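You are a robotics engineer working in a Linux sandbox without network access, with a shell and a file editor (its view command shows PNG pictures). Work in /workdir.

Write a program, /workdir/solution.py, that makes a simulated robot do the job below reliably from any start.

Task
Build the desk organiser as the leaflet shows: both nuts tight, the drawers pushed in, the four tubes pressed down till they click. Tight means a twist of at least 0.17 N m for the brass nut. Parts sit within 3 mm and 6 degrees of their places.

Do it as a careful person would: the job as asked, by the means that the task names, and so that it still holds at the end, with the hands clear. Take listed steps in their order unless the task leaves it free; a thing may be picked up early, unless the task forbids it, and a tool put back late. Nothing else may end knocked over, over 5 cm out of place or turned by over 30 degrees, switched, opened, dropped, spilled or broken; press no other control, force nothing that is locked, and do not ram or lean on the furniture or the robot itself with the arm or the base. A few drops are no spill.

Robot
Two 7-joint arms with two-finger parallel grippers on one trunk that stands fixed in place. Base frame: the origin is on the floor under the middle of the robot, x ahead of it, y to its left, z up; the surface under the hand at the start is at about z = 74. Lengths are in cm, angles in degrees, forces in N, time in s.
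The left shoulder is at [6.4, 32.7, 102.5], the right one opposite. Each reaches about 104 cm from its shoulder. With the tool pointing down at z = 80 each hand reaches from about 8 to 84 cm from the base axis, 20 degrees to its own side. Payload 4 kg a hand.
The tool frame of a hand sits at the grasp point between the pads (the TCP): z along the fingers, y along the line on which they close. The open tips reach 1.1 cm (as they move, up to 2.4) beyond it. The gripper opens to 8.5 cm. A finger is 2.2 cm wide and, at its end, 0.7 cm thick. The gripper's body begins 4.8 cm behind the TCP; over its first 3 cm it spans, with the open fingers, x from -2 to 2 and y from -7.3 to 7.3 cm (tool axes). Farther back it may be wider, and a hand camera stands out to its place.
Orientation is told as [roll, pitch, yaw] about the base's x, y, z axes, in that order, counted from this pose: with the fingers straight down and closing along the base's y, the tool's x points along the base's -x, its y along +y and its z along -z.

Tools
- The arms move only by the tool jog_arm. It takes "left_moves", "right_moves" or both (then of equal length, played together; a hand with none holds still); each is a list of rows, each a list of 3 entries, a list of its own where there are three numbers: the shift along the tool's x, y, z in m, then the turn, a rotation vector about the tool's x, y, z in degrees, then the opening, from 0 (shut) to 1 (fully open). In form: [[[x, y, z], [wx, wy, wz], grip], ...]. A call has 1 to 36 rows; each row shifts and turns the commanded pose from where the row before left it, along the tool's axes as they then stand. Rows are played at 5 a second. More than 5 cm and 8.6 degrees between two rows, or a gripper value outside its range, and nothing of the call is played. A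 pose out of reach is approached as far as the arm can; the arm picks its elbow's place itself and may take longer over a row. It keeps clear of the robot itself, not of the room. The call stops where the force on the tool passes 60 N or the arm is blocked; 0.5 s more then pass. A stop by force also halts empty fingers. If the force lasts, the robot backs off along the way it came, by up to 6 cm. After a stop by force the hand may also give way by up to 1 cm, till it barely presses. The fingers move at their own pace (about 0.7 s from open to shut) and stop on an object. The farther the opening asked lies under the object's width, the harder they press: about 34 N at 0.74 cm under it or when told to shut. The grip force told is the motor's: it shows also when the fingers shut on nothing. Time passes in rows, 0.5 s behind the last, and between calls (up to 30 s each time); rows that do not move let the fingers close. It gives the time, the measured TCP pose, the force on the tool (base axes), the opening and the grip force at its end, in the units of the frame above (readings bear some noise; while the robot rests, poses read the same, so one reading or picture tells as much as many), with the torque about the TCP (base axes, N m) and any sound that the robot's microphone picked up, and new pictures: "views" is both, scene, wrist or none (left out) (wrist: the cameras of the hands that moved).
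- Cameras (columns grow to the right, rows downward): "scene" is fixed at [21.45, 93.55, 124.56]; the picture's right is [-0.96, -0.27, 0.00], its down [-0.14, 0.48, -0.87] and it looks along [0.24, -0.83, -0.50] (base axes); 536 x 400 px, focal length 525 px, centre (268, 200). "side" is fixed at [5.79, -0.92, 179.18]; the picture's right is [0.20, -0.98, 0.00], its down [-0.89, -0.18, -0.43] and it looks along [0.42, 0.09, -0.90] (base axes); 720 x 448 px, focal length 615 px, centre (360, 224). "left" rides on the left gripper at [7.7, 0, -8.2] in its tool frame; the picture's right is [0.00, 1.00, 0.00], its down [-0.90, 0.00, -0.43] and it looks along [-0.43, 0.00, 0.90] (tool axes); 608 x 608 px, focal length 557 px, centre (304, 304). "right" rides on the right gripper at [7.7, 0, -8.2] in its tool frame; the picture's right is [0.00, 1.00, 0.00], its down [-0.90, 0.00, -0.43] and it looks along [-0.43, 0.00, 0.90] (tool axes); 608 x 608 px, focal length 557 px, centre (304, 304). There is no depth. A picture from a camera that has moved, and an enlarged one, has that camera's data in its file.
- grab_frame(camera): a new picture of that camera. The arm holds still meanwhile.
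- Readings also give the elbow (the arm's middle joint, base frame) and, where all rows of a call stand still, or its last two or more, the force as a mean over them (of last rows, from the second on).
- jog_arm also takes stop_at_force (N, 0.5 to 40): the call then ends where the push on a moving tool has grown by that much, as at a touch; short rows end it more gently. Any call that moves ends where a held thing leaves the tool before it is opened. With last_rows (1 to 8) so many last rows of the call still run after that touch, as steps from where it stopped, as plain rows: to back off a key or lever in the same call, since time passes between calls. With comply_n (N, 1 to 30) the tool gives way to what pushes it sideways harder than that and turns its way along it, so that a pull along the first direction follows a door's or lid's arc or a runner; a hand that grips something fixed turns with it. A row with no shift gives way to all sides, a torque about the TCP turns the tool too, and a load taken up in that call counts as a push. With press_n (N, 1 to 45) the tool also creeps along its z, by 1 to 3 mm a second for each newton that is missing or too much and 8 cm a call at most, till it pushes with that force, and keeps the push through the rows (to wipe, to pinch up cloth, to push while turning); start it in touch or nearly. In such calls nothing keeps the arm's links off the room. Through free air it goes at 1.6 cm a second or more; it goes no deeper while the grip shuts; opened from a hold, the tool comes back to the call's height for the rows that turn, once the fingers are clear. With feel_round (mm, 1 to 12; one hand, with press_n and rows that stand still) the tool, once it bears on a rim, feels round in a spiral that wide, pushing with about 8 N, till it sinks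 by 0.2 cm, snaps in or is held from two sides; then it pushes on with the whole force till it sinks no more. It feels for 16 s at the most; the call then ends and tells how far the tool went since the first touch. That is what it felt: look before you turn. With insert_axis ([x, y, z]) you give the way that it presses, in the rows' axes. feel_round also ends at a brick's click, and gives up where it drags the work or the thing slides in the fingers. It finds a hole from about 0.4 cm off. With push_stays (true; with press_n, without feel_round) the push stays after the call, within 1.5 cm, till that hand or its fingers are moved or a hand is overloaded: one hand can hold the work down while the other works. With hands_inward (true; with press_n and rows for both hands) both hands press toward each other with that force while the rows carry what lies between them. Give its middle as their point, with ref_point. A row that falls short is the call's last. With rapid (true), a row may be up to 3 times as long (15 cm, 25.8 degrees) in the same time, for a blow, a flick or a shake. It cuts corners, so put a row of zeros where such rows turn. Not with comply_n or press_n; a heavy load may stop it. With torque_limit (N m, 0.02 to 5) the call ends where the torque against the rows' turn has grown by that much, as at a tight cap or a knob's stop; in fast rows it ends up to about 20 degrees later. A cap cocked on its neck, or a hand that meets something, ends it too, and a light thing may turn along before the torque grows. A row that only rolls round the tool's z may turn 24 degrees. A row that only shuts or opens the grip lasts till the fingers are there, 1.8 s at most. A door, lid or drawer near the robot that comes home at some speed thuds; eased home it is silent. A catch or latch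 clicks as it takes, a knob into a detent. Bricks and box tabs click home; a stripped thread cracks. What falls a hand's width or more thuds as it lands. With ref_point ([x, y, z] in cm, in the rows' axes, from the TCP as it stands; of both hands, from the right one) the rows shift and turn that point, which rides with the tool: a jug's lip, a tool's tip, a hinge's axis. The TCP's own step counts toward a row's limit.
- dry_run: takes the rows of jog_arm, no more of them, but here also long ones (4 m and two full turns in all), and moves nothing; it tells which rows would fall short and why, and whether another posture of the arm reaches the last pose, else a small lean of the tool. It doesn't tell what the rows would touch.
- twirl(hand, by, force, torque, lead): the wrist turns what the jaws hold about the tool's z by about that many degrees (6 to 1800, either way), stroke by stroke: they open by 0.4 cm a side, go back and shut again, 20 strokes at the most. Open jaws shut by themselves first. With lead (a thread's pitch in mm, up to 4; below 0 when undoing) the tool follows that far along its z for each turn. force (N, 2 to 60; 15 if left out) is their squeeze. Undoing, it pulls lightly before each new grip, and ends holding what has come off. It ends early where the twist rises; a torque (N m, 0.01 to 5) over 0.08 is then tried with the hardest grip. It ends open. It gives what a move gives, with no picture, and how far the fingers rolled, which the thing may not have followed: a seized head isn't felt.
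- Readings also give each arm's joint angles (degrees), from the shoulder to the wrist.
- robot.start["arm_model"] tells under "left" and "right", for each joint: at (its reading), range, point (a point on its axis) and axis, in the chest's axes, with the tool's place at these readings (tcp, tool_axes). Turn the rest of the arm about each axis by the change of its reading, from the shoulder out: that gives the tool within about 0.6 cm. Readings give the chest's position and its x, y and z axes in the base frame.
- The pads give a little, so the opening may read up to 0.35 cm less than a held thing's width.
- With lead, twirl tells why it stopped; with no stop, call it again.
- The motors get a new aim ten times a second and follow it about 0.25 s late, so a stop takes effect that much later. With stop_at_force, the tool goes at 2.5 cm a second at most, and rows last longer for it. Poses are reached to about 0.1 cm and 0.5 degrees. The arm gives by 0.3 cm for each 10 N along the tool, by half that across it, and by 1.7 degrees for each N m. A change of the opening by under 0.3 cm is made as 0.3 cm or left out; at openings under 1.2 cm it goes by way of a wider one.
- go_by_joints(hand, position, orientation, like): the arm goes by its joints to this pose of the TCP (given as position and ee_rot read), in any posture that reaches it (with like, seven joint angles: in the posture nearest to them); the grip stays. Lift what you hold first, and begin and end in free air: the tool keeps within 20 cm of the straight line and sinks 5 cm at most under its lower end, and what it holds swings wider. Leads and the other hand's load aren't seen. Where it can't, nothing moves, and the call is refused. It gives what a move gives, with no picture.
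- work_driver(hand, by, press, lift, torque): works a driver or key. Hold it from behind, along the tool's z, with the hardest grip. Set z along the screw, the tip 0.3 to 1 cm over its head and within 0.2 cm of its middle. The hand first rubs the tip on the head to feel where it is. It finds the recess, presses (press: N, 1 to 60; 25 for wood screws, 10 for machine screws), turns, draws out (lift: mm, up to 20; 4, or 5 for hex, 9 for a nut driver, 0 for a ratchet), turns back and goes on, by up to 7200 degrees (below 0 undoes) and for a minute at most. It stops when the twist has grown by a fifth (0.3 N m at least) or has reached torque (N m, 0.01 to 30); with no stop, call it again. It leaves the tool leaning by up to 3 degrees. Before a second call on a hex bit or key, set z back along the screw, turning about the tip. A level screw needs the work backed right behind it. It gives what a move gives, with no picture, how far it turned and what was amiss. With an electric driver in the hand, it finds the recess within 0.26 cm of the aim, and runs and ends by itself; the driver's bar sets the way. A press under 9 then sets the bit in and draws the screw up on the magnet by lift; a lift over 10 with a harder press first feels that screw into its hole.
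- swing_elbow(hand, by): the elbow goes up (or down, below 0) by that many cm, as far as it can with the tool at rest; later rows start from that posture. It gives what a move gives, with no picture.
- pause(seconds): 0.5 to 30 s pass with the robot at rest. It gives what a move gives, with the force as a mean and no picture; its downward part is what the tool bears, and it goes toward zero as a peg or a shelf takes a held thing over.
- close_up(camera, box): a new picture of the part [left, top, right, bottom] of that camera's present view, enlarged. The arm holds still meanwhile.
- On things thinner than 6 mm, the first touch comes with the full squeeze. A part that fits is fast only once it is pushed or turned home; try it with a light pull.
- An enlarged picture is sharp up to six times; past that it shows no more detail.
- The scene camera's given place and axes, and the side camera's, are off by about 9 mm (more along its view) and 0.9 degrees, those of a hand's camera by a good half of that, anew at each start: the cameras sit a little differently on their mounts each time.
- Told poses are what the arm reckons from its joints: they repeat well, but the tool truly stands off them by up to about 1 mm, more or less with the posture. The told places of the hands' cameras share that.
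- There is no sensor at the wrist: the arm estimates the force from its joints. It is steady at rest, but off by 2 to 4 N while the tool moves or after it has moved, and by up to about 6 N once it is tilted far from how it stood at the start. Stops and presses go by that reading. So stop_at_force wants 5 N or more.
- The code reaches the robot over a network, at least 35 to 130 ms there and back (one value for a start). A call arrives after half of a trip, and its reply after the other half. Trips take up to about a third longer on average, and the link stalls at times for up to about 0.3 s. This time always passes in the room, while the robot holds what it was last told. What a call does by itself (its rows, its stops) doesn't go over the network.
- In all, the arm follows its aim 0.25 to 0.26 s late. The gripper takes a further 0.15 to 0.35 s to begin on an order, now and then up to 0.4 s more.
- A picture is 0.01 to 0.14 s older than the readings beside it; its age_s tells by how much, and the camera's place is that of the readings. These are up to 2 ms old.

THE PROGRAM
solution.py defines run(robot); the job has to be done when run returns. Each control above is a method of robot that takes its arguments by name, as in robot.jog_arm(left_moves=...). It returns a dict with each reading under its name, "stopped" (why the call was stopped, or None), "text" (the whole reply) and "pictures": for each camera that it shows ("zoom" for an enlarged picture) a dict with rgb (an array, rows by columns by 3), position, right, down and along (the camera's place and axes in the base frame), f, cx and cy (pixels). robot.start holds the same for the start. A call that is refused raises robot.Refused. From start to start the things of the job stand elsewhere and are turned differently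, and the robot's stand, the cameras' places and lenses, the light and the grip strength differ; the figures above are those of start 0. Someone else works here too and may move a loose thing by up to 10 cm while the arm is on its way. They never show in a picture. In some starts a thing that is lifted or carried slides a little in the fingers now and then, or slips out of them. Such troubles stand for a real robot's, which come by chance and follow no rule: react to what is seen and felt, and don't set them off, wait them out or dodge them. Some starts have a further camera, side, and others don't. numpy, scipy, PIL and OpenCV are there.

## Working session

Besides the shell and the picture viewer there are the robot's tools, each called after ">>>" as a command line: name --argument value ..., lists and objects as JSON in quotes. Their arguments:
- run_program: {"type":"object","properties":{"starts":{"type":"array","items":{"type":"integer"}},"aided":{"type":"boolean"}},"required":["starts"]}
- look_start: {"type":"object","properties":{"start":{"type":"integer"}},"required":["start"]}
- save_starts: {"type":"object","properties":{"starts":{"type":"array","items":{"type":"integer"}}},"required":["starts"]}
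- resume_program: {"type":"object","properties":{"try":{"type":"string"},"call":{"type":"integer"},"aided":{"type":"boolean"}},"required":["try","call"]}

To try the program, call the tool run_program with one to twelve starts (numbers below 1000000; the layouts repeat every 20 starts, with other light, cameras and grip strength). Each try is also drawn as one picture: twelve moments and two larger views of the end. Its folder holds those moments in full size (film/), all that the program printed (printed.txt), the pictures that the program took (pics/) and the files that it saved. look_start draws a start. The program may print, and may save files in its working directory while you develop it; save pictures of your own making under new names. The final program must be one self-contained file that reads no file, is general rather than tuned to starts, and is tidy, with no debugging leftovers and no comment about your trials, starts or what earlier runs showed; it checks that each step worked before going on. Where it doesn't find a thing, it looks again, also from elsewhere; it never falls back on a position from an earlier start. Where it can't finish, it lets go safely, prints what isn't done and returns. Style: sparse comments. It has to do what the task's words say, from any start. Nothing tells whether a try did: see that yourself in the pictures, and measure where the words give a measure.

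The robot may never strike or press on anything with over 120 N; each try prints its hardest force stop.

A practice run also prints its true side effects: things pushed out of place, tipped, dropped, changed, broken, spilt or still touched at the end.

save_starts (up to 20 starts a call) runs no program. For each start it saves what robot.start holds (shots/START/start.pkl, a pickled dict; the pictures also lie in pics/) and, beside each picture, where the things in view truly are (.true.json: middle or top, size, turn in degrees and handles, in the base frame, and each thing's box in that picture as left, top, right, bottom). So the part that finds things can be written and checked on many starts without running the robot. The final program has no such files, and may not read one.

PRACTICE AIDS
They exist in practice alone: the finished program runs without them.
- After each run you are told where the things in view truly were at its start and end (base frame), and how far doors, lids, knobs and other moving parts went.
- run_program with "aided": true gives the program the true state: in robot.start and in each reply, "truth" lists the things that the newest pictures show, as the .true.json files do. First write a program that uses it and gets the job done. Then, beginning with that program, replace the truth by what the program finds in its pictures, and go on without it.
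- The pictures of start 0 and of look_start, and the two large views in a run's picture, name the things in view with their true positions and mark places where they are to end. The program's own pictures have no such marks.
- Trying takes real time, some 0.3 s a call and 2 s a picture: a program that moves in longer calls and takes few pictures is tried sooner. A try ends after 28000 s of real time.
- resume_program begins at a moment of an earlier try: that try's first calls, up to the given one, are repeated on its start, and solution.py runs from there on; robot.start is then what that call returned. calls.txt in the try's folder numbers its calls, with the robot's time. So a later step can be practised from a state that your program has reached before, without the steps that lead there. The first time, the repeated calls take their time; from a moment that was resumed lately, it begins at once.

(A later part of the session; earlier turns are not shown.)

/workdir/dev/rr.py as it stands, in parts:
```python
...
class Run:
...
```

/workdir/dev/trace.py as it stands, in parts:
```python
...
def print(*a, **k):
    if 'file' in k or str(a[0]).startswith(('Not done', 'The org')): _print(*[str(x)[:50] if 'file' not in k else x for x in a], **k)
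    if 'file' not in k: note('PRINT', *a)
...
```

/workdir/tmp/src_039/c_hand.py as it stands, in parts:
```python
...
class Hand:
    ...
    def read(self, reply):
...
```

```bash
cd /workdir && cat src/h_eyes.py && cat src/c_hand.py
```

```text
# Views of the table: the spot from the floor's middle, the distance, the yaw and the pitch.
LOOKS = [[(-8, 28, 44, 0, 10), (-5, 31, 34, -50, 5), (-7, -31, 44, 0, 10), (4, -33, 44, 45, 5)],
         [(-14, 29, 34, 40, 10), (-12, -34, 38, -30, 10), (8, -32, 38, 0, 15)]]


class Eyes:
    """Moving about over the table, and keeping the world up to date."""

    def __init__(self, robot):
        self.robot, self.world = robot, World()
        self.hands = self.left, self.right = Hand(robot, "left"), Hand(robot, "right")
        self.floor = self.deck = self.home = self.spare = None

    def other(self, hand):
        return self.right if hand is self.left else self.left

    def headroom(self, hand, start, goal):
        """The TCP's height at which the hand and its load pass over what stands between the two poses."""
        points = gripper(hand.width).corners
        if hand.load:
            points = np.vstack([points, hand.held @ hand.load.shape.corners])
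        path = [start] + between(start, goal, step=3)
        points = np.vstack([points @ p.R.T for p in path])
        points = points[np.argsort(-np.hypot(*points[:, :2].T))]
        reach, low = np.hypot(*points[:, :2].T) + (3 if hand.load else 10), np.minimum.accumulate(points[:, 2])
        need = self.world.table - low[-1]
        for thing in self.world.things:
            hull = thing.pose @ thing.shape.hull
            gaps = np.min([np.hypot(*(hull - p.p)[:, :2].T) for p in path], axis=0)
            over = np.searchsorted(-reach, -gaps)
            if thing.kind != "leaflet":
                need = (hull[:, 2] - low[over - 1])[over > 0].max(initial=need)
        return need + 2.0

    def go(self, hand, goal, then=(), alone=True):
        if alone:
            self.park(self.other(hand))
        hand.go(goal, then, self.headroom(hand, hand.aim, goal))

    def park(self, hand):
        spot = vec(26, 56 * hand.sign, 106)
        if norm(hand.aim.p - spot) > 3:
            upright = aligning(hand.aim.R[:, 2], -Z) @ hand.aim.R
            level = tool_pose(spot, heading(-upright[:, 0]))
            try:
                self.go(hand, level, alone=False)
            except Trouble:
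                self.go(hand, tool_pose(spot), alone=False)

    def look_at(self, hand, target, distance, yaw=0.0, pitch=0.0):
        for more in range(0, 16, 3):
            pose = hand.eased(view_pose(target, distance + more, yaw, pitch), target, 69)
            if self.world.room(gripper(FULL_OPENING), pose) > 1.4:
                break
        self.go(hand, pose)
        return hand.look()

    def looker(self, spot):
        """The free hand that is nearer to the spot, with its fingers out of the way."""
        hand = min(self.hands, key=lambda h: norm(h.arm.shoulder - spot) + 1000 * bool(h.load))
        hand.set_opening(FULL_OPENING)
        return hand

    def watch(self, busy, target, bearing):
        """Brings the free hand's camera to look at the busy hand's work, from about that bearing on its own side."""
        hand, options = self.other(busy), []
        for yaw, pitch, distance in itertools.product(range(20, 111, 15), (-30, -20, -10, 0), (31, 35, 39, 44)):
            pose = view_pose(target, distance, self.floor.pose.yaw - hand.sign * yaw, pitch)
            options.append((hand.strain(pose) + ((pitch + 28) / 14) ** 2 + ((yaw - bearing) / 25) ** 2 + distance / 6, pose))
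        for cost, pose in sorted(options, key=lambda o: o[0]):
            if (cost < np.inf and room_between(gripper(FULL_OPENING), pose, gripper(busy.width), busy.pose, 7) > 6
                    and self.world.room(gripper(FULL_OPENING), pose) > 1.4 and hand.can_go(pose, [], 92)):
                hand.set_opening(FULL_OPENING)
                self.go(hand, pose, alone=False)
                return hand
        raise Trouble(f"the {hand.side} camera cannot look at the work")

    def in_the_way(self, loads=True):
        """The grippers and what they hold, as blockers."""
        return ([(gripper(h.width), h.pose, 0.15) for h in self.hands]
                + [(h.load.shape, h.pose @ h.held, 0.12) for h in self.hands if h.load and loads])

    def survey(self):
        world = self.world
        world.things.clear()
        for hand in self.hands:
            hand.set_opening(FULL_OPENING)
            hand.move(hand.aim.at_height(max(hand.aim.p[2], 104)))
        self.find_floor_and_deck()
        flats, heights = [self.floor, self.deck], []
        for hand in self.hands:
            middle = (self.floor.middle + self.deck.middle) / 2 + vec(0, 3 * hand.sign, -3.5)
            mine = []
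            for yaw, pitch in ((0, -8), (-65, 0), (-20, 25), (55, 0), (25, -15), (-40, 10), (80, 10)):
                mine.append(self.look_at(hand, middle, 36, yaw * hand.sign, pitch))
                if len(mine) >= 4:
                    hand.mount, poses, agreed = calibrate(hand.mount, mine, flats)
                    if agreed >= 4:
                        break
            else:
                raise Trouble(f"the {hand.side} camera's pictures do not agree")
            hand.white = white_of([v.rgb for v in mine])
            for thing, pose in zip(flats, poses):
                thing.pose = pose
            heights.append(poses[0].p[2])
            world.table = np.mean(heights)
        self.home, self.spare, self.floor.seat = self.floor.pose.p, self.deck.pose.p, Pose()
        world.add("leaflet", flat(*(self.floor.pose.p + 11.5 * X)))
        self.take_stock()

    def find_floor_and_deck(self):
        for hand, target in ((self.left, (50, 2)), (self.right, (48, -14)), (self.left, (48, 20)), (self.right, (62, 0))):
            view = self.look_at(hand, vec(*target, self.world.table), 52, 0, 5)
            for kind in ("deck", "floor"):
                if not self.world.all(kind):
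                    fits = self.world.find(kind, [view], (20, -45), (85, 45), yaws=(-45, 45), loose=True)
                    if fits and fits[0].quality > 0.62 and fits[0].count > 250:
                        self.world.add(kind, flat(*fits[0].pose.p[:2], self.world.table, fits[0].pose.yaw))
            if self.world.all("floor") and self.world.all("deck"):
                self.floor, self.deck = self.world.all("floor") + self.world.all("deck")
                return
        raise Trouble("the floor and the deck were not found")

    def take_stock(self):
        """Looks over both sides of the table, and from further places while something is missing."""
        base, views = vec(*self.floor.pose.p[:2], self.world.table + 2), []
        for looks in LOOKS:
            for hand in self.hands:
                hand.set_opening(FULL_OPENING)
                views += [self.look_at(hand, base + vec(x, y, 0), *rest) for x, y, *rest in looks if y * hand.sign > 0]
            if self.stock(views):
                break

    def stock(self, views):
        """Enters the boards and the loose parts that the pictures show; tells whether all are there."""
        world, middle, worst = self.world, self.floor.pose.p[:2], 1.0
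        world.things = [t for t in world.things if t.seat or t.kind in ("deck", "leaflet")]
        for low, high in (((-32, 10), (22, 52)), ((-32, -52), (22, -10))):
            pose = world.find_board(views, middle + low, middle + high)
            if pose:
                world.add("board", pose)
        for leaflet in world.all("leaflet"):
            leaflet.pose = world.find_leaflet(views, middle + (8, -45), middle + (28, 45)) or leaflet.pose
        for kind, count in KIT.items():
            for loose in (False, True):
                missing = count - len(world.all(kind))
                for fit in world.find(kind, views, middle - (30, 52), middle + (26, 48), count=missing, loose=loose) if missing else ():
                    world.add(kind, fit.pose).sure = fit.quality > SURE and fit.pose.tilt < 10
                    worst = min(worst, fit.quality)
        return worst > 0.55 and all(len(world.all(kind)) == count for kind, count in {**KIT, "board": 2}.items())

    def seek(self, kind, near=None):
        """Looks for a loose part: round where it was last, then over the whole table."""
        def look(spot, distance, ways, reach, least):
            hand = self.looker(spot)
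            views = [self.look_at(hand, spot, distance, yaw * hand.sign, pitch) for yaw, pitch in ways]
            return next(iter(self.world.find(kind, views, spot[:2] - reach, spot[:2] + reach, loose=True, least=least)), None)

        size, fits = max(SHAPES[kind].radius - 6, 0), []
        spots = [(self.floor.pose.p + vec(x, y, 0), 42) for x, y in ((-8, 0), (-7, 29), (-8, -30), (8, -36), (8, 10), (-12, -44))]
        for spot, distance in spots if near is None else [(near, 33 + size), *spots]:
            spot = vec(*spot[:2], self.world.table + 2)
            fit = look(spot, distance, ((10, 15), (-50, 15)), distance / 2, 0.38)
            middle = fit and fit.pose @ fit.shape.middle
            if fit and (distance > 35 or fit.quality < 0.85 or norm((middle - spot)[:2]) > 7):
                fit = look(middle, 30 + size, ((0, 15), (-55, 0), (55, 0)), 4, SEEN)
            fits += [fit] if fit else []
            if fit and fit.quality > SURE:
                break
        if not fits:
            raise Trouble(f"no loose {kind} is to be seen")
        fit = max(fits, key=lambda f: f.quality)
        thing = self.world.add(kind, fit.pose)
        self.world.update_near(thing, fit.views)
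        return thing

    def look_again(self, thing, shift=0.0):
        self.world.things.remove(thing)
        return self.seek(thing.kind, thing.middle + shift)

    def fix_base(self, view):
        """Finds the organiser again in a picture."""
        world, extra = self.world, self.in_the_way()
        fit = world.fit_organiser(self.floor.pose, [view], extra)
        if fit.support < 0.8:
            fits = [world.fit_organiser(pose, [view], extra, 0.25) for pose in shoves(view, fit.shape, self.floor.pose, fit.blockers)]
            best = max(fits + [world.fit_organiser(fit.pose, [view], extra, slack=4)], key=lambda f: f.support)
            fit = best if best.support > fit.support + 0.05 else fit
        if fit.support < 0.62 or fit.count < 20:
            raise Lost("the organiser is not where it was")
        self.move_base(fit.pose)

    def find_base(self):
        """Looks for the organiser round where it was last."""
        last, top = self.floor.pose, next((t for t in self.world.all("deck") if t.seat), self.floor)
        spots = lifted(grid(last.p[:2] - 13, last.p[:2] + 13, 1.0), last.p[2])
        hand = self.looker(last.p)
        for yaw, pitch in ((0, 5), (45, 10), (-45, 10)):
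            view = self.look_at(hand, last.p + 3 * Z, 44, yaw, pitch)
            found = search(view, top.shape, top.seat, last.yaw + np.arange(-35, 36, 3.5), spots, 1.0)
            fits = [self.world.fit_organiser(pose @ top.seat.inv, [view], reach=0.8) for _, pose in found[:4]]
            fit = max(fits, key=lambda f: f.support, default=None)
            if fit and fit.support > 0.72:
                return self.move_base(self.world.fit_organiser(fit.pose, [view]).pose)
        raise Trouble("the organiser is not to be seen")

    def move_base(self, pose):
        self.floor.pose = pose
        for thing in self.world.things:
            if thing.seat:
                thing.pose = pose @ thing.seat


FULL_OPENING, REACH = 8.5, 72.6
CAMERA = Pose((7.7, 0, -8.2), turn(Y, -25.4) @ turn(Z, 90))


def view_pose(target, distance, yaw=0.0, pitch=0.0):
    """The tool pose from which the hand's camera looks at the target."""
    R = tool_pose((0, 0, 0), yaw, pitch).R
    return Pose(target - R @ (distance * CAMERA.R[:, 2] + CAMERA.p), R)


class Hand:
    """One arm with its gripper and camera; keeps the commanded pose, since the rows are steps from it."""

    def __init__(self, robot, side):
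        self.robot, self.side = robot, side
        self.sign = 1 if side == "left" else -1
        start = robot.start
        self.arm = Arm(start["arm_model"][side], Pose(start["chest position"], np.array(start["chest axes"]).T))
        self.load, self.held, self.grasp = None, None, None
        self.mount, self.white, self.clicks, self.shunned = CAMERA, None, 0, []
        self.read(start)
        self.aim, self.readings, self.opening = self.pose, 1, self.width

    def read(self, reply):
        def get(key):
            return np.array(reply[f"{self.side}_{key}"], float)

        self.clicks += bool(re.search("heard:.*(snap|click)", reply.get("text", "")))
        self.pose = Pose(get("position"), Rotation.from_euler("xyz", get("ee_rot"), degrees=True).as_matrix() @ DOWN)
        self.q, self.force = get("joint angles"), get("force")
        self.width, self.finger_force = float(get("width")), float(get("finger_force"))
        if self.load and self.width < max(self.grasp.width - 1.5, self.grasp.width / 2):
            self.reckon(afresh=True)
            raise Dropped(f"the {self.load.kind} slipped out of the fingers")
        return reply

    def reckon(self, afresh=False):
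        """The arm comes to rest a little off its commanded pose; the running mean of the readings tells that pose."""
        self.readings = 1 if afresh else min(self.readings + 1, 4)
        self.aim = self.aim.nudged(self.aim.offset(self.pose) / self.readings)

    def look(self):
        picture = self.robot.grab_frame(camera=self.side)["pictures"][self.side]
        return View(picture, self.pose.p, self.mount, self.width, self.white)

    def call(self, control, **arguments):
        """A control that moves the hand by itself."""
        reply = self.read(getattr(self.robot, control)(hand=self.side, **arguments))
        self.reckon(afresh=True)
        return reply

    def rows(self, poses):
        grip = float(np.clip(self.opening / FULL_OPENING, 0, 1))
        steps = [a.offset(b) for a, b in zip([self.aim] + poses, poses)]
        return [[(d[:3] / 100).tolist(), d[3:].tolist(), grip] for d in steps]

    def play(self, poses, **options):
        """Plays the poses as rows; tells whether they ran without a stop."""
        for i in range(0, len(poses), 36):
            part = poses[i:i + 36]
            reply = self.read(self.robot.jog_arm(**{self.side + "_moves": self.rows(part)}, **options))
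            if reply["stopped"] or (i + 36 < len(poses) and self.pose.gap(part[-1])[0] > 2.0):
                self.reckon(afresh=True)
                return False
            self.aim = part[-1]
        return True

    def travel(self, poses):
        """Plays poses through free air and makes sure of the last."""
        poses = [self.eased(p) for p in poses]
        for _ in range(2):
            ran = self.play(poses)
            shift, twist = self.pose.gap(poses[-1])
            self.reckon(afresh=not ran or shift > 0.3 or twist > 1.2)
            if not ran or (shift < 0.35 and twist < 1.5):
                break
            poses = between(self.aim, poses[-1], step=2) + poses[-1:]
        if not ran or shift > 1.0 or twist > 3.0:
            raise Trouble(f"the {self.side} hand was stopped on its way")

    def move(self, *goals, step=3.0):
        self.travel(through([self.aim, *goals], step=step))

    def touch(self, goal, force, step=0.2):
        """Moves toward the goal till it meets that force, and lets up where it has not got there."""
        way = unit(goal.p - self.aim.p)
        ran = self.play(between(self.aim, goal, step=step), stop_at_force=force)
        got = goal.shifted(way * ((self.pose.p - goal.p) @ way))
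        if not ran:
            self.aim = got
        elif norm(got.p - goal.p) > 0.4:
            self.play(between(goal, got))

    def wiggle(self, radius, depth):
        """Circles on the spot while it bears down, so that a chamfer finds its hole."""
        middle = self.aim.up(-depth)
        ring = [Pose(middle.p + radius * turn(Z, a) @ X, turn(Z, 3 * radius * np.sin(np.radians(1.5 * a))) @ middle.R)
                for a in range(0, 720, 30)]
        self.play([middle, *ring, middle])

    def settle(self, goal, points=(0, 0, 0), way=Z):
        """In free air: steps up to the goal again till these points of the tool are in line with their places."""
        for _ in range(8):
            self.play(between(self.aim, goal.up(0.4).nudged([0, 0, 0, 0, 0, 1.2])) + [goal, goal])
            self.reckon()
            if abs(np.cross(self.pose @ points - goal @ points, way)).max() < 0.05:
                break

    def set_opening(self, opening):
        if abs(opening - self.opening) > 0.05:
            self.opening = opening
            self.play([self.aim])

    def strain(self, tool):
        """How awkward a tool pose is for this arm; infinite where it is out of reach."""
        stretch, tilt = norm(self.arm.stretch(tool)), angle(tool.R[:, 2], -Z)
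        wrist = tool.along(-WRIST).p[:2]
        if not 27 < stretch < REACH + 0.05 or tilt > 63 or norm(wrist) < 13 or norm(wrist - self.arm.shoulder[:2] * (1, -1)) < 20:
            return np.inf
        return ((tilt / 30) ** 2 + 0.45 * (1 + tool.R[0, 0]) + (max(stretch - 67, 0) / 4) ** 2
                + (max(36 - stretch, 0) / 6) ** 2 + 0.01 * max(-self.sign * tool.p[1], 0)
                + sum(5 for p in self.shunned if norm(p.p - tool.p) < 9 and p.gap(tool)[1] < 10))

    def eased(self, tool, pivot=None, limit=REACH):
        """The pose, leaned about the pivot or the TCP till the arm reaches it."""
        pivot = tool.p if pivot is None else pivot
        for _ in range(12):
            stretch = self.arm.stretch(tool)
            if norm(stretch) < limit + 0.04:
                break
            R = turn(unit(np.cross(stretch, Z)), min(1.9 * (norm(stretch) - limit), 4))
            tool = Pose(pivot + R @ (tool.p - pivot), R @ tool.R)
        return tool

    def room_along(self, q, poses):
        return self.arm.follow(q, map(self.eased, poses))

    def reaches(self, route, later=()):
        """Asks the robot; the other arm will have left by the time of the later poses."""
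        poses = [*route, *later]
        few = [self.eased(p) for p in poses[::-1][::len(poses) // 34 + 1][::-1]]
        try:
            text = self.robot.dry_run(**{self.side + "_moves": self.rows(few)})["text"]
        except self.robot.Refused:
            return True
        return "fall short" not in text or (bool(later) and "other arm" in text and self.reaches(route))

    def over(self, pose, safe):
        return self.eased(pose.at_height(safe), limit=REACH - 1.5) if pose.p[2] < safe else pose

    def routes(self, start, goal, safe):
        lift, over = self.over(start, safe), self.over(goal, safe)
        for laps in (0, 1, -1):
            across = between(lift, over, laps)
            if laps == 0 or len(across) <= 42:
                yield between(start, lift) + across + between(over, goal, step=2.5)

    def station(self, R):
        """A pose in free air on the arm's own side."""
        return Pose(vec(40, 26 * self.sign, 108) + 12 * R[:, 2] * (1, 1, 0), R)

    def postures_for(self, goal, then, safe):
        """Postures at the station from which the goal and the poses after it can be reached, best first."""
        station = self.station(goal.R)
        path = through([station, self.over(goal, safe), goal, *then], step=7, degrees=12)
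        outward = self.sign * unit(np.cross(Z, self.arm.stretch(station)))
        scored = []
        for q in self.arm.postures(station):
            swing = outward @ (self.arm.forward(q)[1][3] - self.arm.shoulder)
            room = min(self.room_along(q, path), self.arm.margin(q)) if swing > -5 else -1
            if room >= 0:
                scored.append((min(room, 30) - 0.4 * abs(swing - 12) - 0.02 * abs(q - self.q).max(), room, q))
        return [s[1:] for s in sorted(scored, key=lambda s: -s[0])]

    def can_go(self, goal, then, safe):
        later = through([goal, *then], step=7, degrees=12)
        return (any(self.room_along(self.q, route + later) >= 0 for route in self.routes(self.aim, goal, safe))
                or bool(self.postures_for(goal, then, safe)))

    def route(self, goal, then, safe):
        """A way to the goal, if need be after a change of posture, that leaves the poses after it in reach."""
        later = through([goal, *then], step=7, degrees=12)

        def direct(need):
            for route in self.routes(self.aim, goal, safe):
                if self.room_along(self.q, route + later) >= need and self.reaches(route, later):
                    return route

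        route, postures = direct(0 if self.load else 5), None
        for need in (5, 0):
            if not route and not need:
                route = direct(0)
            if not route and postures is None:
                postures = self.postures_for(goal, then, safe)
            for q in [q for room, q in postures if (room >= 5) == bool(need)][:3] if not route else ():
                if not route and self.change_posture(self.station(goal.R), q):
                    route = direct(0)
        return route

    def go(self, goal, then=(), safe=100.0):
        """Travels to the goal, no lower than safe on the way across."""
        route = self.route(goal, then, safe) or (len(then) > 2 and self.route(goal, then[:2], safe))
        if not route:
            self.shunned.append(goal)
            raise Trouble(f"the {self.side} hand does not reach {np.round(goal.p)}")
        self.travel(route + [goal])

    def change_posture(self, goal, q):
        lift = self.aim.at_height(max(self.aim.p[2], 100.0))
        if norm(self.aim.p - self.station(lift.R).p) > 1:
            self.play([self.eased(p) for p in through([self.aim, lift, self.station(lift.R)], step=3)])
            self.reckon(afresh=True)
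        if self.aim.p[2] < 92:
            return False
        rpy = Rotation.from_matrix(goal.R @ DOWN).as_euler("xyz", degrees=True)
        try:
            self.call("go_by_joints", position=goal.p.tolist(), orientation=rpy.tolist(), like=q.tolist())
        except self.robot.Refused:
            return False
        return self.pose.gap(goal)[0] < 2
```

```bash
cd /workdir && cat dev/off.py && sed -n 1,244p src/d_parts.py | grep -n "divider\|def \|class " && python - <<'E'
exec(open('dev/off.py').read())
for run in ('041_start1022','041_start1026'):
    R=Run(run)
    vs=R.t['views']
    print(run,len(vs), vs[-1].keys() if hasattr(vs[-1],'keys') else type(vs[-1]))
E
```

```text
# offline: B=state('015_start104',174) gives a Builder on a fake robot
exec(open('/workdir/dev/rr.py').read())
import base64,re
class FakeRobot:
    class Refused(Exception): pass
    def __init__(s,n): s.start=pickle.load(open(f'/workdir/shots/{n%20}/start.pkl','rb'))
_t=open('/workdir/dev/trace.py').read()
exec(_t[_t.index('def load_state'):_t.index("wrapm(Builder, 'install'")])
exec(_t[_t.index('def S(s)'):_t.index("wrapm(Builder, 'pick'")])
def P(p): return f"{p.p} y{p.yaw:.1f} t{p.tilt:.1f}"
def state(run,call):
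    d=sorted(glob.glob(f'/workdir/runs/{run}*'))[0]; n=int(re.search(r'start(\d+)',d)[1])
    return load_state(FakeRobot(n),base64.b64encode(open(f'{d}/state_{call}.pkl','rb').read()))
7:def oblong(x0, x1, y0, y1):
11:def circle(radius, x=0.0, y=0.0, n=32):
16:def rounded(x0, x1, y0, y1, r):
22:def mirrored(half):
26:def walk(outline, spacing):
36:def lifted(points, z):
40:class Prism:
43:    def __init__(self, outline, low, high, paint="wood", axes=np.eye(3), sharp=True):
52:    def distance(self, points):
55:    def hides(self, eye, points, margin):
62:    def edges(self, spacing):
74:    def skin(self, spacing):
76:        def ticks(a, b):
88:def box(x0, x1, y0, y1, z0, z1, paint="wood", sharp=True):
92:def plate(outline, paint="wood"):
96:class Shape:
99:    def __init__(self, prisms, holes=(), spacing=0.25, grain=0.6, creases=False):
131:    def distance(self, points, horizon):
136:class Assembly:
139:    def __init__(self, shown, others):
140:        def placed(rows, pose, n):
150:def room_between(a, pose_a, b, pose_b, horizon=1.5):
158:def clearance(prisms, points):
162:def slot(x, y, length):
166:def tab(x, length, root, way):
172:def tube(length, paint):
200:    "divider": Shape([plate(mirrored([(4.8, 0), (4.8, 5.5), (4.73, 6.02), (4.45, 6.6), (3.98, 7.08), (3.4, 7.4), (2.8, 7.5)]),
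217:def tip_reach(opening):
222:def _gripper(opening):
243:def gripper(opening):
041_start1022 173 dict_keys(['side', 'tool', 'width', 'call', 'f', 't', 'truth'])
041_start1026 308 dict_keys(['side', 'tool', 'width', 'call', 'f', 't', 'truth'])
```

```bash
cd /workdir && sed -n 88,244p src/d_parts.py; python - <<'E'
exec(open('dev/off.py').read())
for run in ('041_start1022','041_start1026'):
    R=Run(run)
    vs=R.t['views']
    last=None
    for i,v in enumerate(vs):
        for t in v['truth'] or []:
            if 'divider' in t['name']:
                s=(np.round(t['centre'],0).tolist(),round(t['yaw']),round(t['tilt']))
                if s!=last and i>len(vs)-60: print(run,i,v['call'],v['side'],t)
                last=s
E
```

```text
def box(x0, x1, y0, y1, z0, z1, paint="wood", sharp=True):
    return Prism(oblong(x0, x1, y0, y1), z0, z1, paint, sharp=sharp)


def plate(outline, paint="wood"):
    return Prism(outline, -0.3, 0.3, paint, ALONG_Y)


class Shape:
    """Prisms with holes (outline, height, facing), sampled for edges and colours."""

    def __init__(self, prisms, holes=(), spacing=0.25, grain=0.6, creases=False):
        self.prisms, self.members = prisms, [(self, Pose())]
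        self.corners = np.vstack([p.corners for p in prisms])
        self.low, self.high = self.corners.min(0), self.corners.max(0)
        self.middle = (self.low + self.high) / 2
        self.radius = np.linalg.norm(self.corners - self.middle, axis=1).max()
        edges, skin, self.paints = [np.zeros((0, 13))], [], []
        for prism in prisms:
            others = [p for p in prisms if p is not prism]
            if prism.sharp:
                e = prism.edges(spacing)
                across = 0.03 * (e[:, 6:9] - e[:, 9:12]) * (1 - e[:, 12:])
                edges.append(e[(clearance(others, e[:, :3] + across) > -0.005)
                               & (clearance(others, e[:, :3] - across) > -0.005)])
                for flank, end in ((e[:, 6:9], e[:, 9:12]), (e[:, 9:12], e[:, 6:9])) if creases else ():
                    inner = ((clearance(others, e[:, :3] + 0.03 * (flank + end)) < 0) & (e[:, 12] == 0)
                             & (clearance(others, e[:, :3] + 0.03 * (flank - end)) > 0))
                    edges.append(np.c_[e[:, :6], flank, -end, 0 * e[:, 12] + 3][inner])
            s = prism.skin(grain)
            s = s[clearance(others, s[:, :3] + 0.03 * s[:, 3:]) > 0]
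            for outline, _, _ in holes:
                if prism.paint == "wood":
                    s = s[Prism(outline, -99, 99).distance(s[:, :3]) > 0.15]
            skin.append(s)
            self.paints += [prism.paint] * len(s)
        for outline, z, facing in holes:
            points, along, i = walk(outline, spacing / 1.5)
            inward = lifted(np.c_[-along[:, 1], along[:, 0]], 0)
            edges.append(np.c_[lifted(points, z), lifted(along, 0), inward, np.tile(facing * Z, (len(i), 1)), 0 * i + 2])
        self.edges, self.skin, self.paints = np.vstack(edges), np.vstack(skin), np.array(self.paints)
        self.hull = np.vstack([self.skin[:, :3], self.corners] + [p.edges(grain)[:, :3] for p in prisms if len(p.outline) < 9])

    def distance(self, points, horizon):
        near = points[((points > self.low - horizon) & (points < self.high + horizon)).all(1)]
        return float(clearance(self.prisms, near).min(initial=horizon))


class Assembly:
    """Several (shape, pose) that move as one; only those shown are sampled, but all hide what is behind them."""

    def __init__(self, shown, others):
        def placed(rows, pose, n):
            turned = (rows[:, 3:n].reshape(-1, 3) @ pose.R.T).reshape(len(rows), -1)
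            return np.c_[pose @ rows[:, :3], turned, rows[:, n:]]

        self.edges = np.vstack([placed(s.edges, pose, 12) for s, pose in shown])
        self.skin = np.vstack([placed(s.skin, pose, 6) for s, pose in shown])
        self.paints = np.concatenate([s.paints for s, _ in shown])
        self.members, self.middle, self.radius = shown + others, shown[0][0].middle, shown[0][0].radius


def room_between(a, pose_a, b, pose_b, horizon=1.5):
    """About how far apart two shapes are, up to the horizon."""
    d = pose_a.inv @ pose_b
    if norm(d @ b.middle - np.clip(d @ b.middle, a.low, a.high)) > b.radius + horizon:
        return horizon
    return min(a.distance(d @ b.hull, horizon), b.distance(d.inv @ a.hull, horizon))


def clearance(prisms, points):
    return np.min([p.distance(points) for p in prisms], axis=0) if prisms else np.full(len(points), 99.0)


def slot(x, y, length):
    return oblong(x - length / 2 - 0.02, x + length / 2 + 0.02, y - 0.32, y + 0.32)


def tab(x, length, root, way):
    shank, tip = sorted((root, root + 0.66 * way)), sorted((root + 0.66 * way, root + 0.8 * way))
    return [box(x - length / 2, x + length / 2, -0.3, 0.3, *shank),
            box(x - length / 2 + 0.14, x + length / 2 - 0.14, -0.16, 0.16, *tip)]


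def tube(length, paint):
    return Shape([Prism(circle(1.5), 0, length, paint), Prism(circle(1.0), -0.66, 0, paint),
                  Prism(circle(0.86), -0.8, -0.66, paint)], [(circle(1.32), length, 1)])


# Frames: x to the back, y to the left, z up from the face that the part rests on when built in.
BOARD_TOP, FLOOR_TOP, WALL_HEIGHT, DECK_THICKNESS, ROD_TOP = 1.3, 1.3, 4.2, 0.9, 7.3
DECK_TOP = FLOOR_TOP + WALL_HEIGHT + DECK_THICKNESS
WALL_SLOTS = [slot(x, y, 2.0) for x in (-2.8, 2.8) for y in (-10, 0, 10)]
KNOB = vec(-5.79, 0, 2.18)
RODS = [(2.0, 11.9), (2.0, -11.9)]
TUBE_HOLES = {"green": (-2.7, 3.0), "yellow": (-2.7, 7.7), "blue": (2.7, 3.0), "pink": (2.7, 7.7)}
TUBE_LENGTHS = {"green": 6.0, "yellow": 6.0, "blue": 9.0, "pink": 9.0}
SHAPES = {
    "floor": Shape([Prism(rounded(-7.2, 5.5, -13.5, 13.5, 0.6), 0.15, FLOOR_TOP),
                    box(4.05, 4.85, 0.8, 9.2, FLOOR_TOP, 2.5), box(4.05, 4.85, -9.2, -0.8, FLOOR_TOP, 2.5)]
                   + [Prism(circle(0.25, *rod, n=8), FLOOR_TOP, ROD_TOP, "steel", sharp=False) for rod in RODS],
                   [(s, FLOOR_TOP, 1) for s in WALL_SLOTS], spacing=0.4, grain=1.2),
    "deck": Shape([Prism(rounded(-5.5, 5.5, -13.5, 13.5, 0.6), 0, DECK_THICKNESS),
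                   plate(mirrored([(1.58, 0.9), (2.95, 5.9), (2.95, 6.15), (2.42, 7.45), (2.15, 7.78), (1.75, 7.9)]))],
                  [(s, DECK_THICKNESS, 1) for s in WALL_SLOTS + [slot(0, -2.8, 2.4), slot(0, -5.6, 2.4), slot(0, -8.2, 5.0)]
                   + [circle(1.025, *h) for h in TUBE_HOLES.values()] + [circle(0.32, *r) for r in RODS]],
                  spacing=0.4, grain=1.2),
    "wall": Shape([box(-5, 5, -0.3, 0.3, 0, WALL_HEIGHT)]
                  + [p for x in (-2.8, 2.8) for p in tab(x, 2.0, 0, -1) + tab(x, 2.0, WALL_HEIGHT, 1)], spacing=0.2),
    "cheek": Shape([plate(mirrored([(2.2, 0), (2.0, 2.68)]))] + tab(0, 2.4, 0, -1)
                   + [plate(vec((2.0, 2.68), (1.7, 4.4), (0.9, 4.4), (0.45, 3.6), (0.45, 2.68)) * (s, 1)) for s in (1, -1)],
                   spacing=0.12, grain=0.45),
    "divider": Shape([plate(mirrored([(4.8, 0), (4.8, 5.5), (4.73, 6.02), (4.45, 6.6), (3.98, 7.08), (3.4, 7.4), (2.8, 7.5)]),
                            "teal")] + tab(0, 5.0, 0, -1), spacing=0.2),
    "reel": Shape([Prism(circle(2.4, n=48), -0.95, 0.95, "tape", ALONG_Y), Prism(circle(1.44), -0.96, 0.96, "red", ALONG_Y),
                   Prism(circle(0.4, n=16), -1.95, 1.95, "red", ALONG_Y)], spacing=0.2, grain=0.45),
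    "nut": Shape([Prism(circle(1.24), 0.5, 1.31, "brass"), Prism(circle(1.16), 1.31, 1.4, "brass"),
                  Prism(circle(0.9), 0.38, 0.5, "brass", sharp=False), Prism(circle(0.63, n=24), 0, 0.38, "brass")],
                 [(circle(0.27), 1.4, 1), (circle(0.37), 0, -1)], spacing=0.15, grain=0.35),
    "drawer": Shape([box(-4.47, 4.47, -4.53, 4.53, 0.03, 0.42), box(-4.47, -4.08, -4.53, 4.53, 0.42, 3.9),
                     box(4.08, 4.47, -4.53, 4.53, 0.42, 3.9), box(-4.08, 4.08, -4.53, -4.14, 0.42, 3.9),
                     box(-4.08, 4.08, 4.14, 4.53, 0.42, 3.9), box(-4.51, -4.47, -4.53, 4.53, 0.03, 3.9, "teal"),
                     Prism(circle(0.69, 0, KNOB[2], 24), KNOB[0], -4.51, "brass", ALONG_X)], grain=0.7, creases=True),
    "board": Shape([box(-15, 15, -11.65, 11.65, 0, BOARD_TOP, "board")], spacing=0.7, grain=1.8),
    "leaflet": Shape([Prism(vec((-0.6, 0), (16, 0), (16, 40), (10, 40)), -23, 23, axes=ALONG_Y, sharp=False)], grain=5),
    **{colour: tube(length, colour) for colour, length in TUBE_LENGTHS.items()},
}


def tip_reach(opening):
    return float(np.interp(opening, (0, 2, 4, 6, 8.5), (2.4, 2.36, 2.2, 1.85, 1.1)))


@functools.lru_cache(maxsize=None)
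def _gripper(opening):
    h, tip = opening / 2, tip_reach(opening)
    knuckle = (6.4 + 0.6 * min(opening / 4, 1), -7.4 - opening / 8.5)
    prisms = [box(-2, 2, -2.4, 2.4, -7, -4.7, sharp=False), Prism(circle(4.3, n=12), -14.5, -7, sharp=False),
              Prism(circle(4.8, n=12), -36, -14.5, sharp=False), box(-5.8, -3, -2, 2, -14, -7.2, sharp=False),
              Prism(vec((3, -10.5), (6.2, -7.2), (9.8, -8.9), (8.3, -12.2), (3, -13.5)), -2.3, 2.3, axes=ALONG_Y, sharp=False)]
    for side in (1, -1):
        for half_width, outline in (
                (1.1, [(h, tip), (h + 0.7, tip), (h + 0.7, tip - 3.75), (h, tip - 3.75)]),
                (0.75, [(h + 0.7, tip - 0.6), (h + 1.15, tip - 0.6), (h + 1.35, tip - 1.2), (h + 1.35, tip - 3.75),
                        (h + 0.7, tip - 3.75)]),
                (1.45, [(h + 0.1, tip - 3.75), (h + 1.35, tip - 3.75), (h + 2.85, tip - 4.3), knuckle, (knuckle[0], -9.5),
                        (2.4, -9.5), (min(h, 2.4), -6)]),
                (2.0, [(h + 0.1, tip - 4.2), (h + 1.4, tip - 4.2), (2.4, -9), (0.6, -9)])):
            prisms.append(Prism(np.array(outline) * (side, 1), -half_width, half_width, axes=ALONG_X, sharp=False))
    shape = Shape(prisms, grain=0.5)
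    cells = np.where(shape.hull[:, 2:] > -3, 0.35, np.where(shape.hull[:, 2:] > -14, 1.0, 2.2))
    shape.hull = shape.hull[np.unique(np.c_[np.round(shape.hull / cells), cells], axis=0, return_index=True)[1]]
    return shape


def gripper(opening):
    return _gripper(round(float(opening) * 5) / 5)
```

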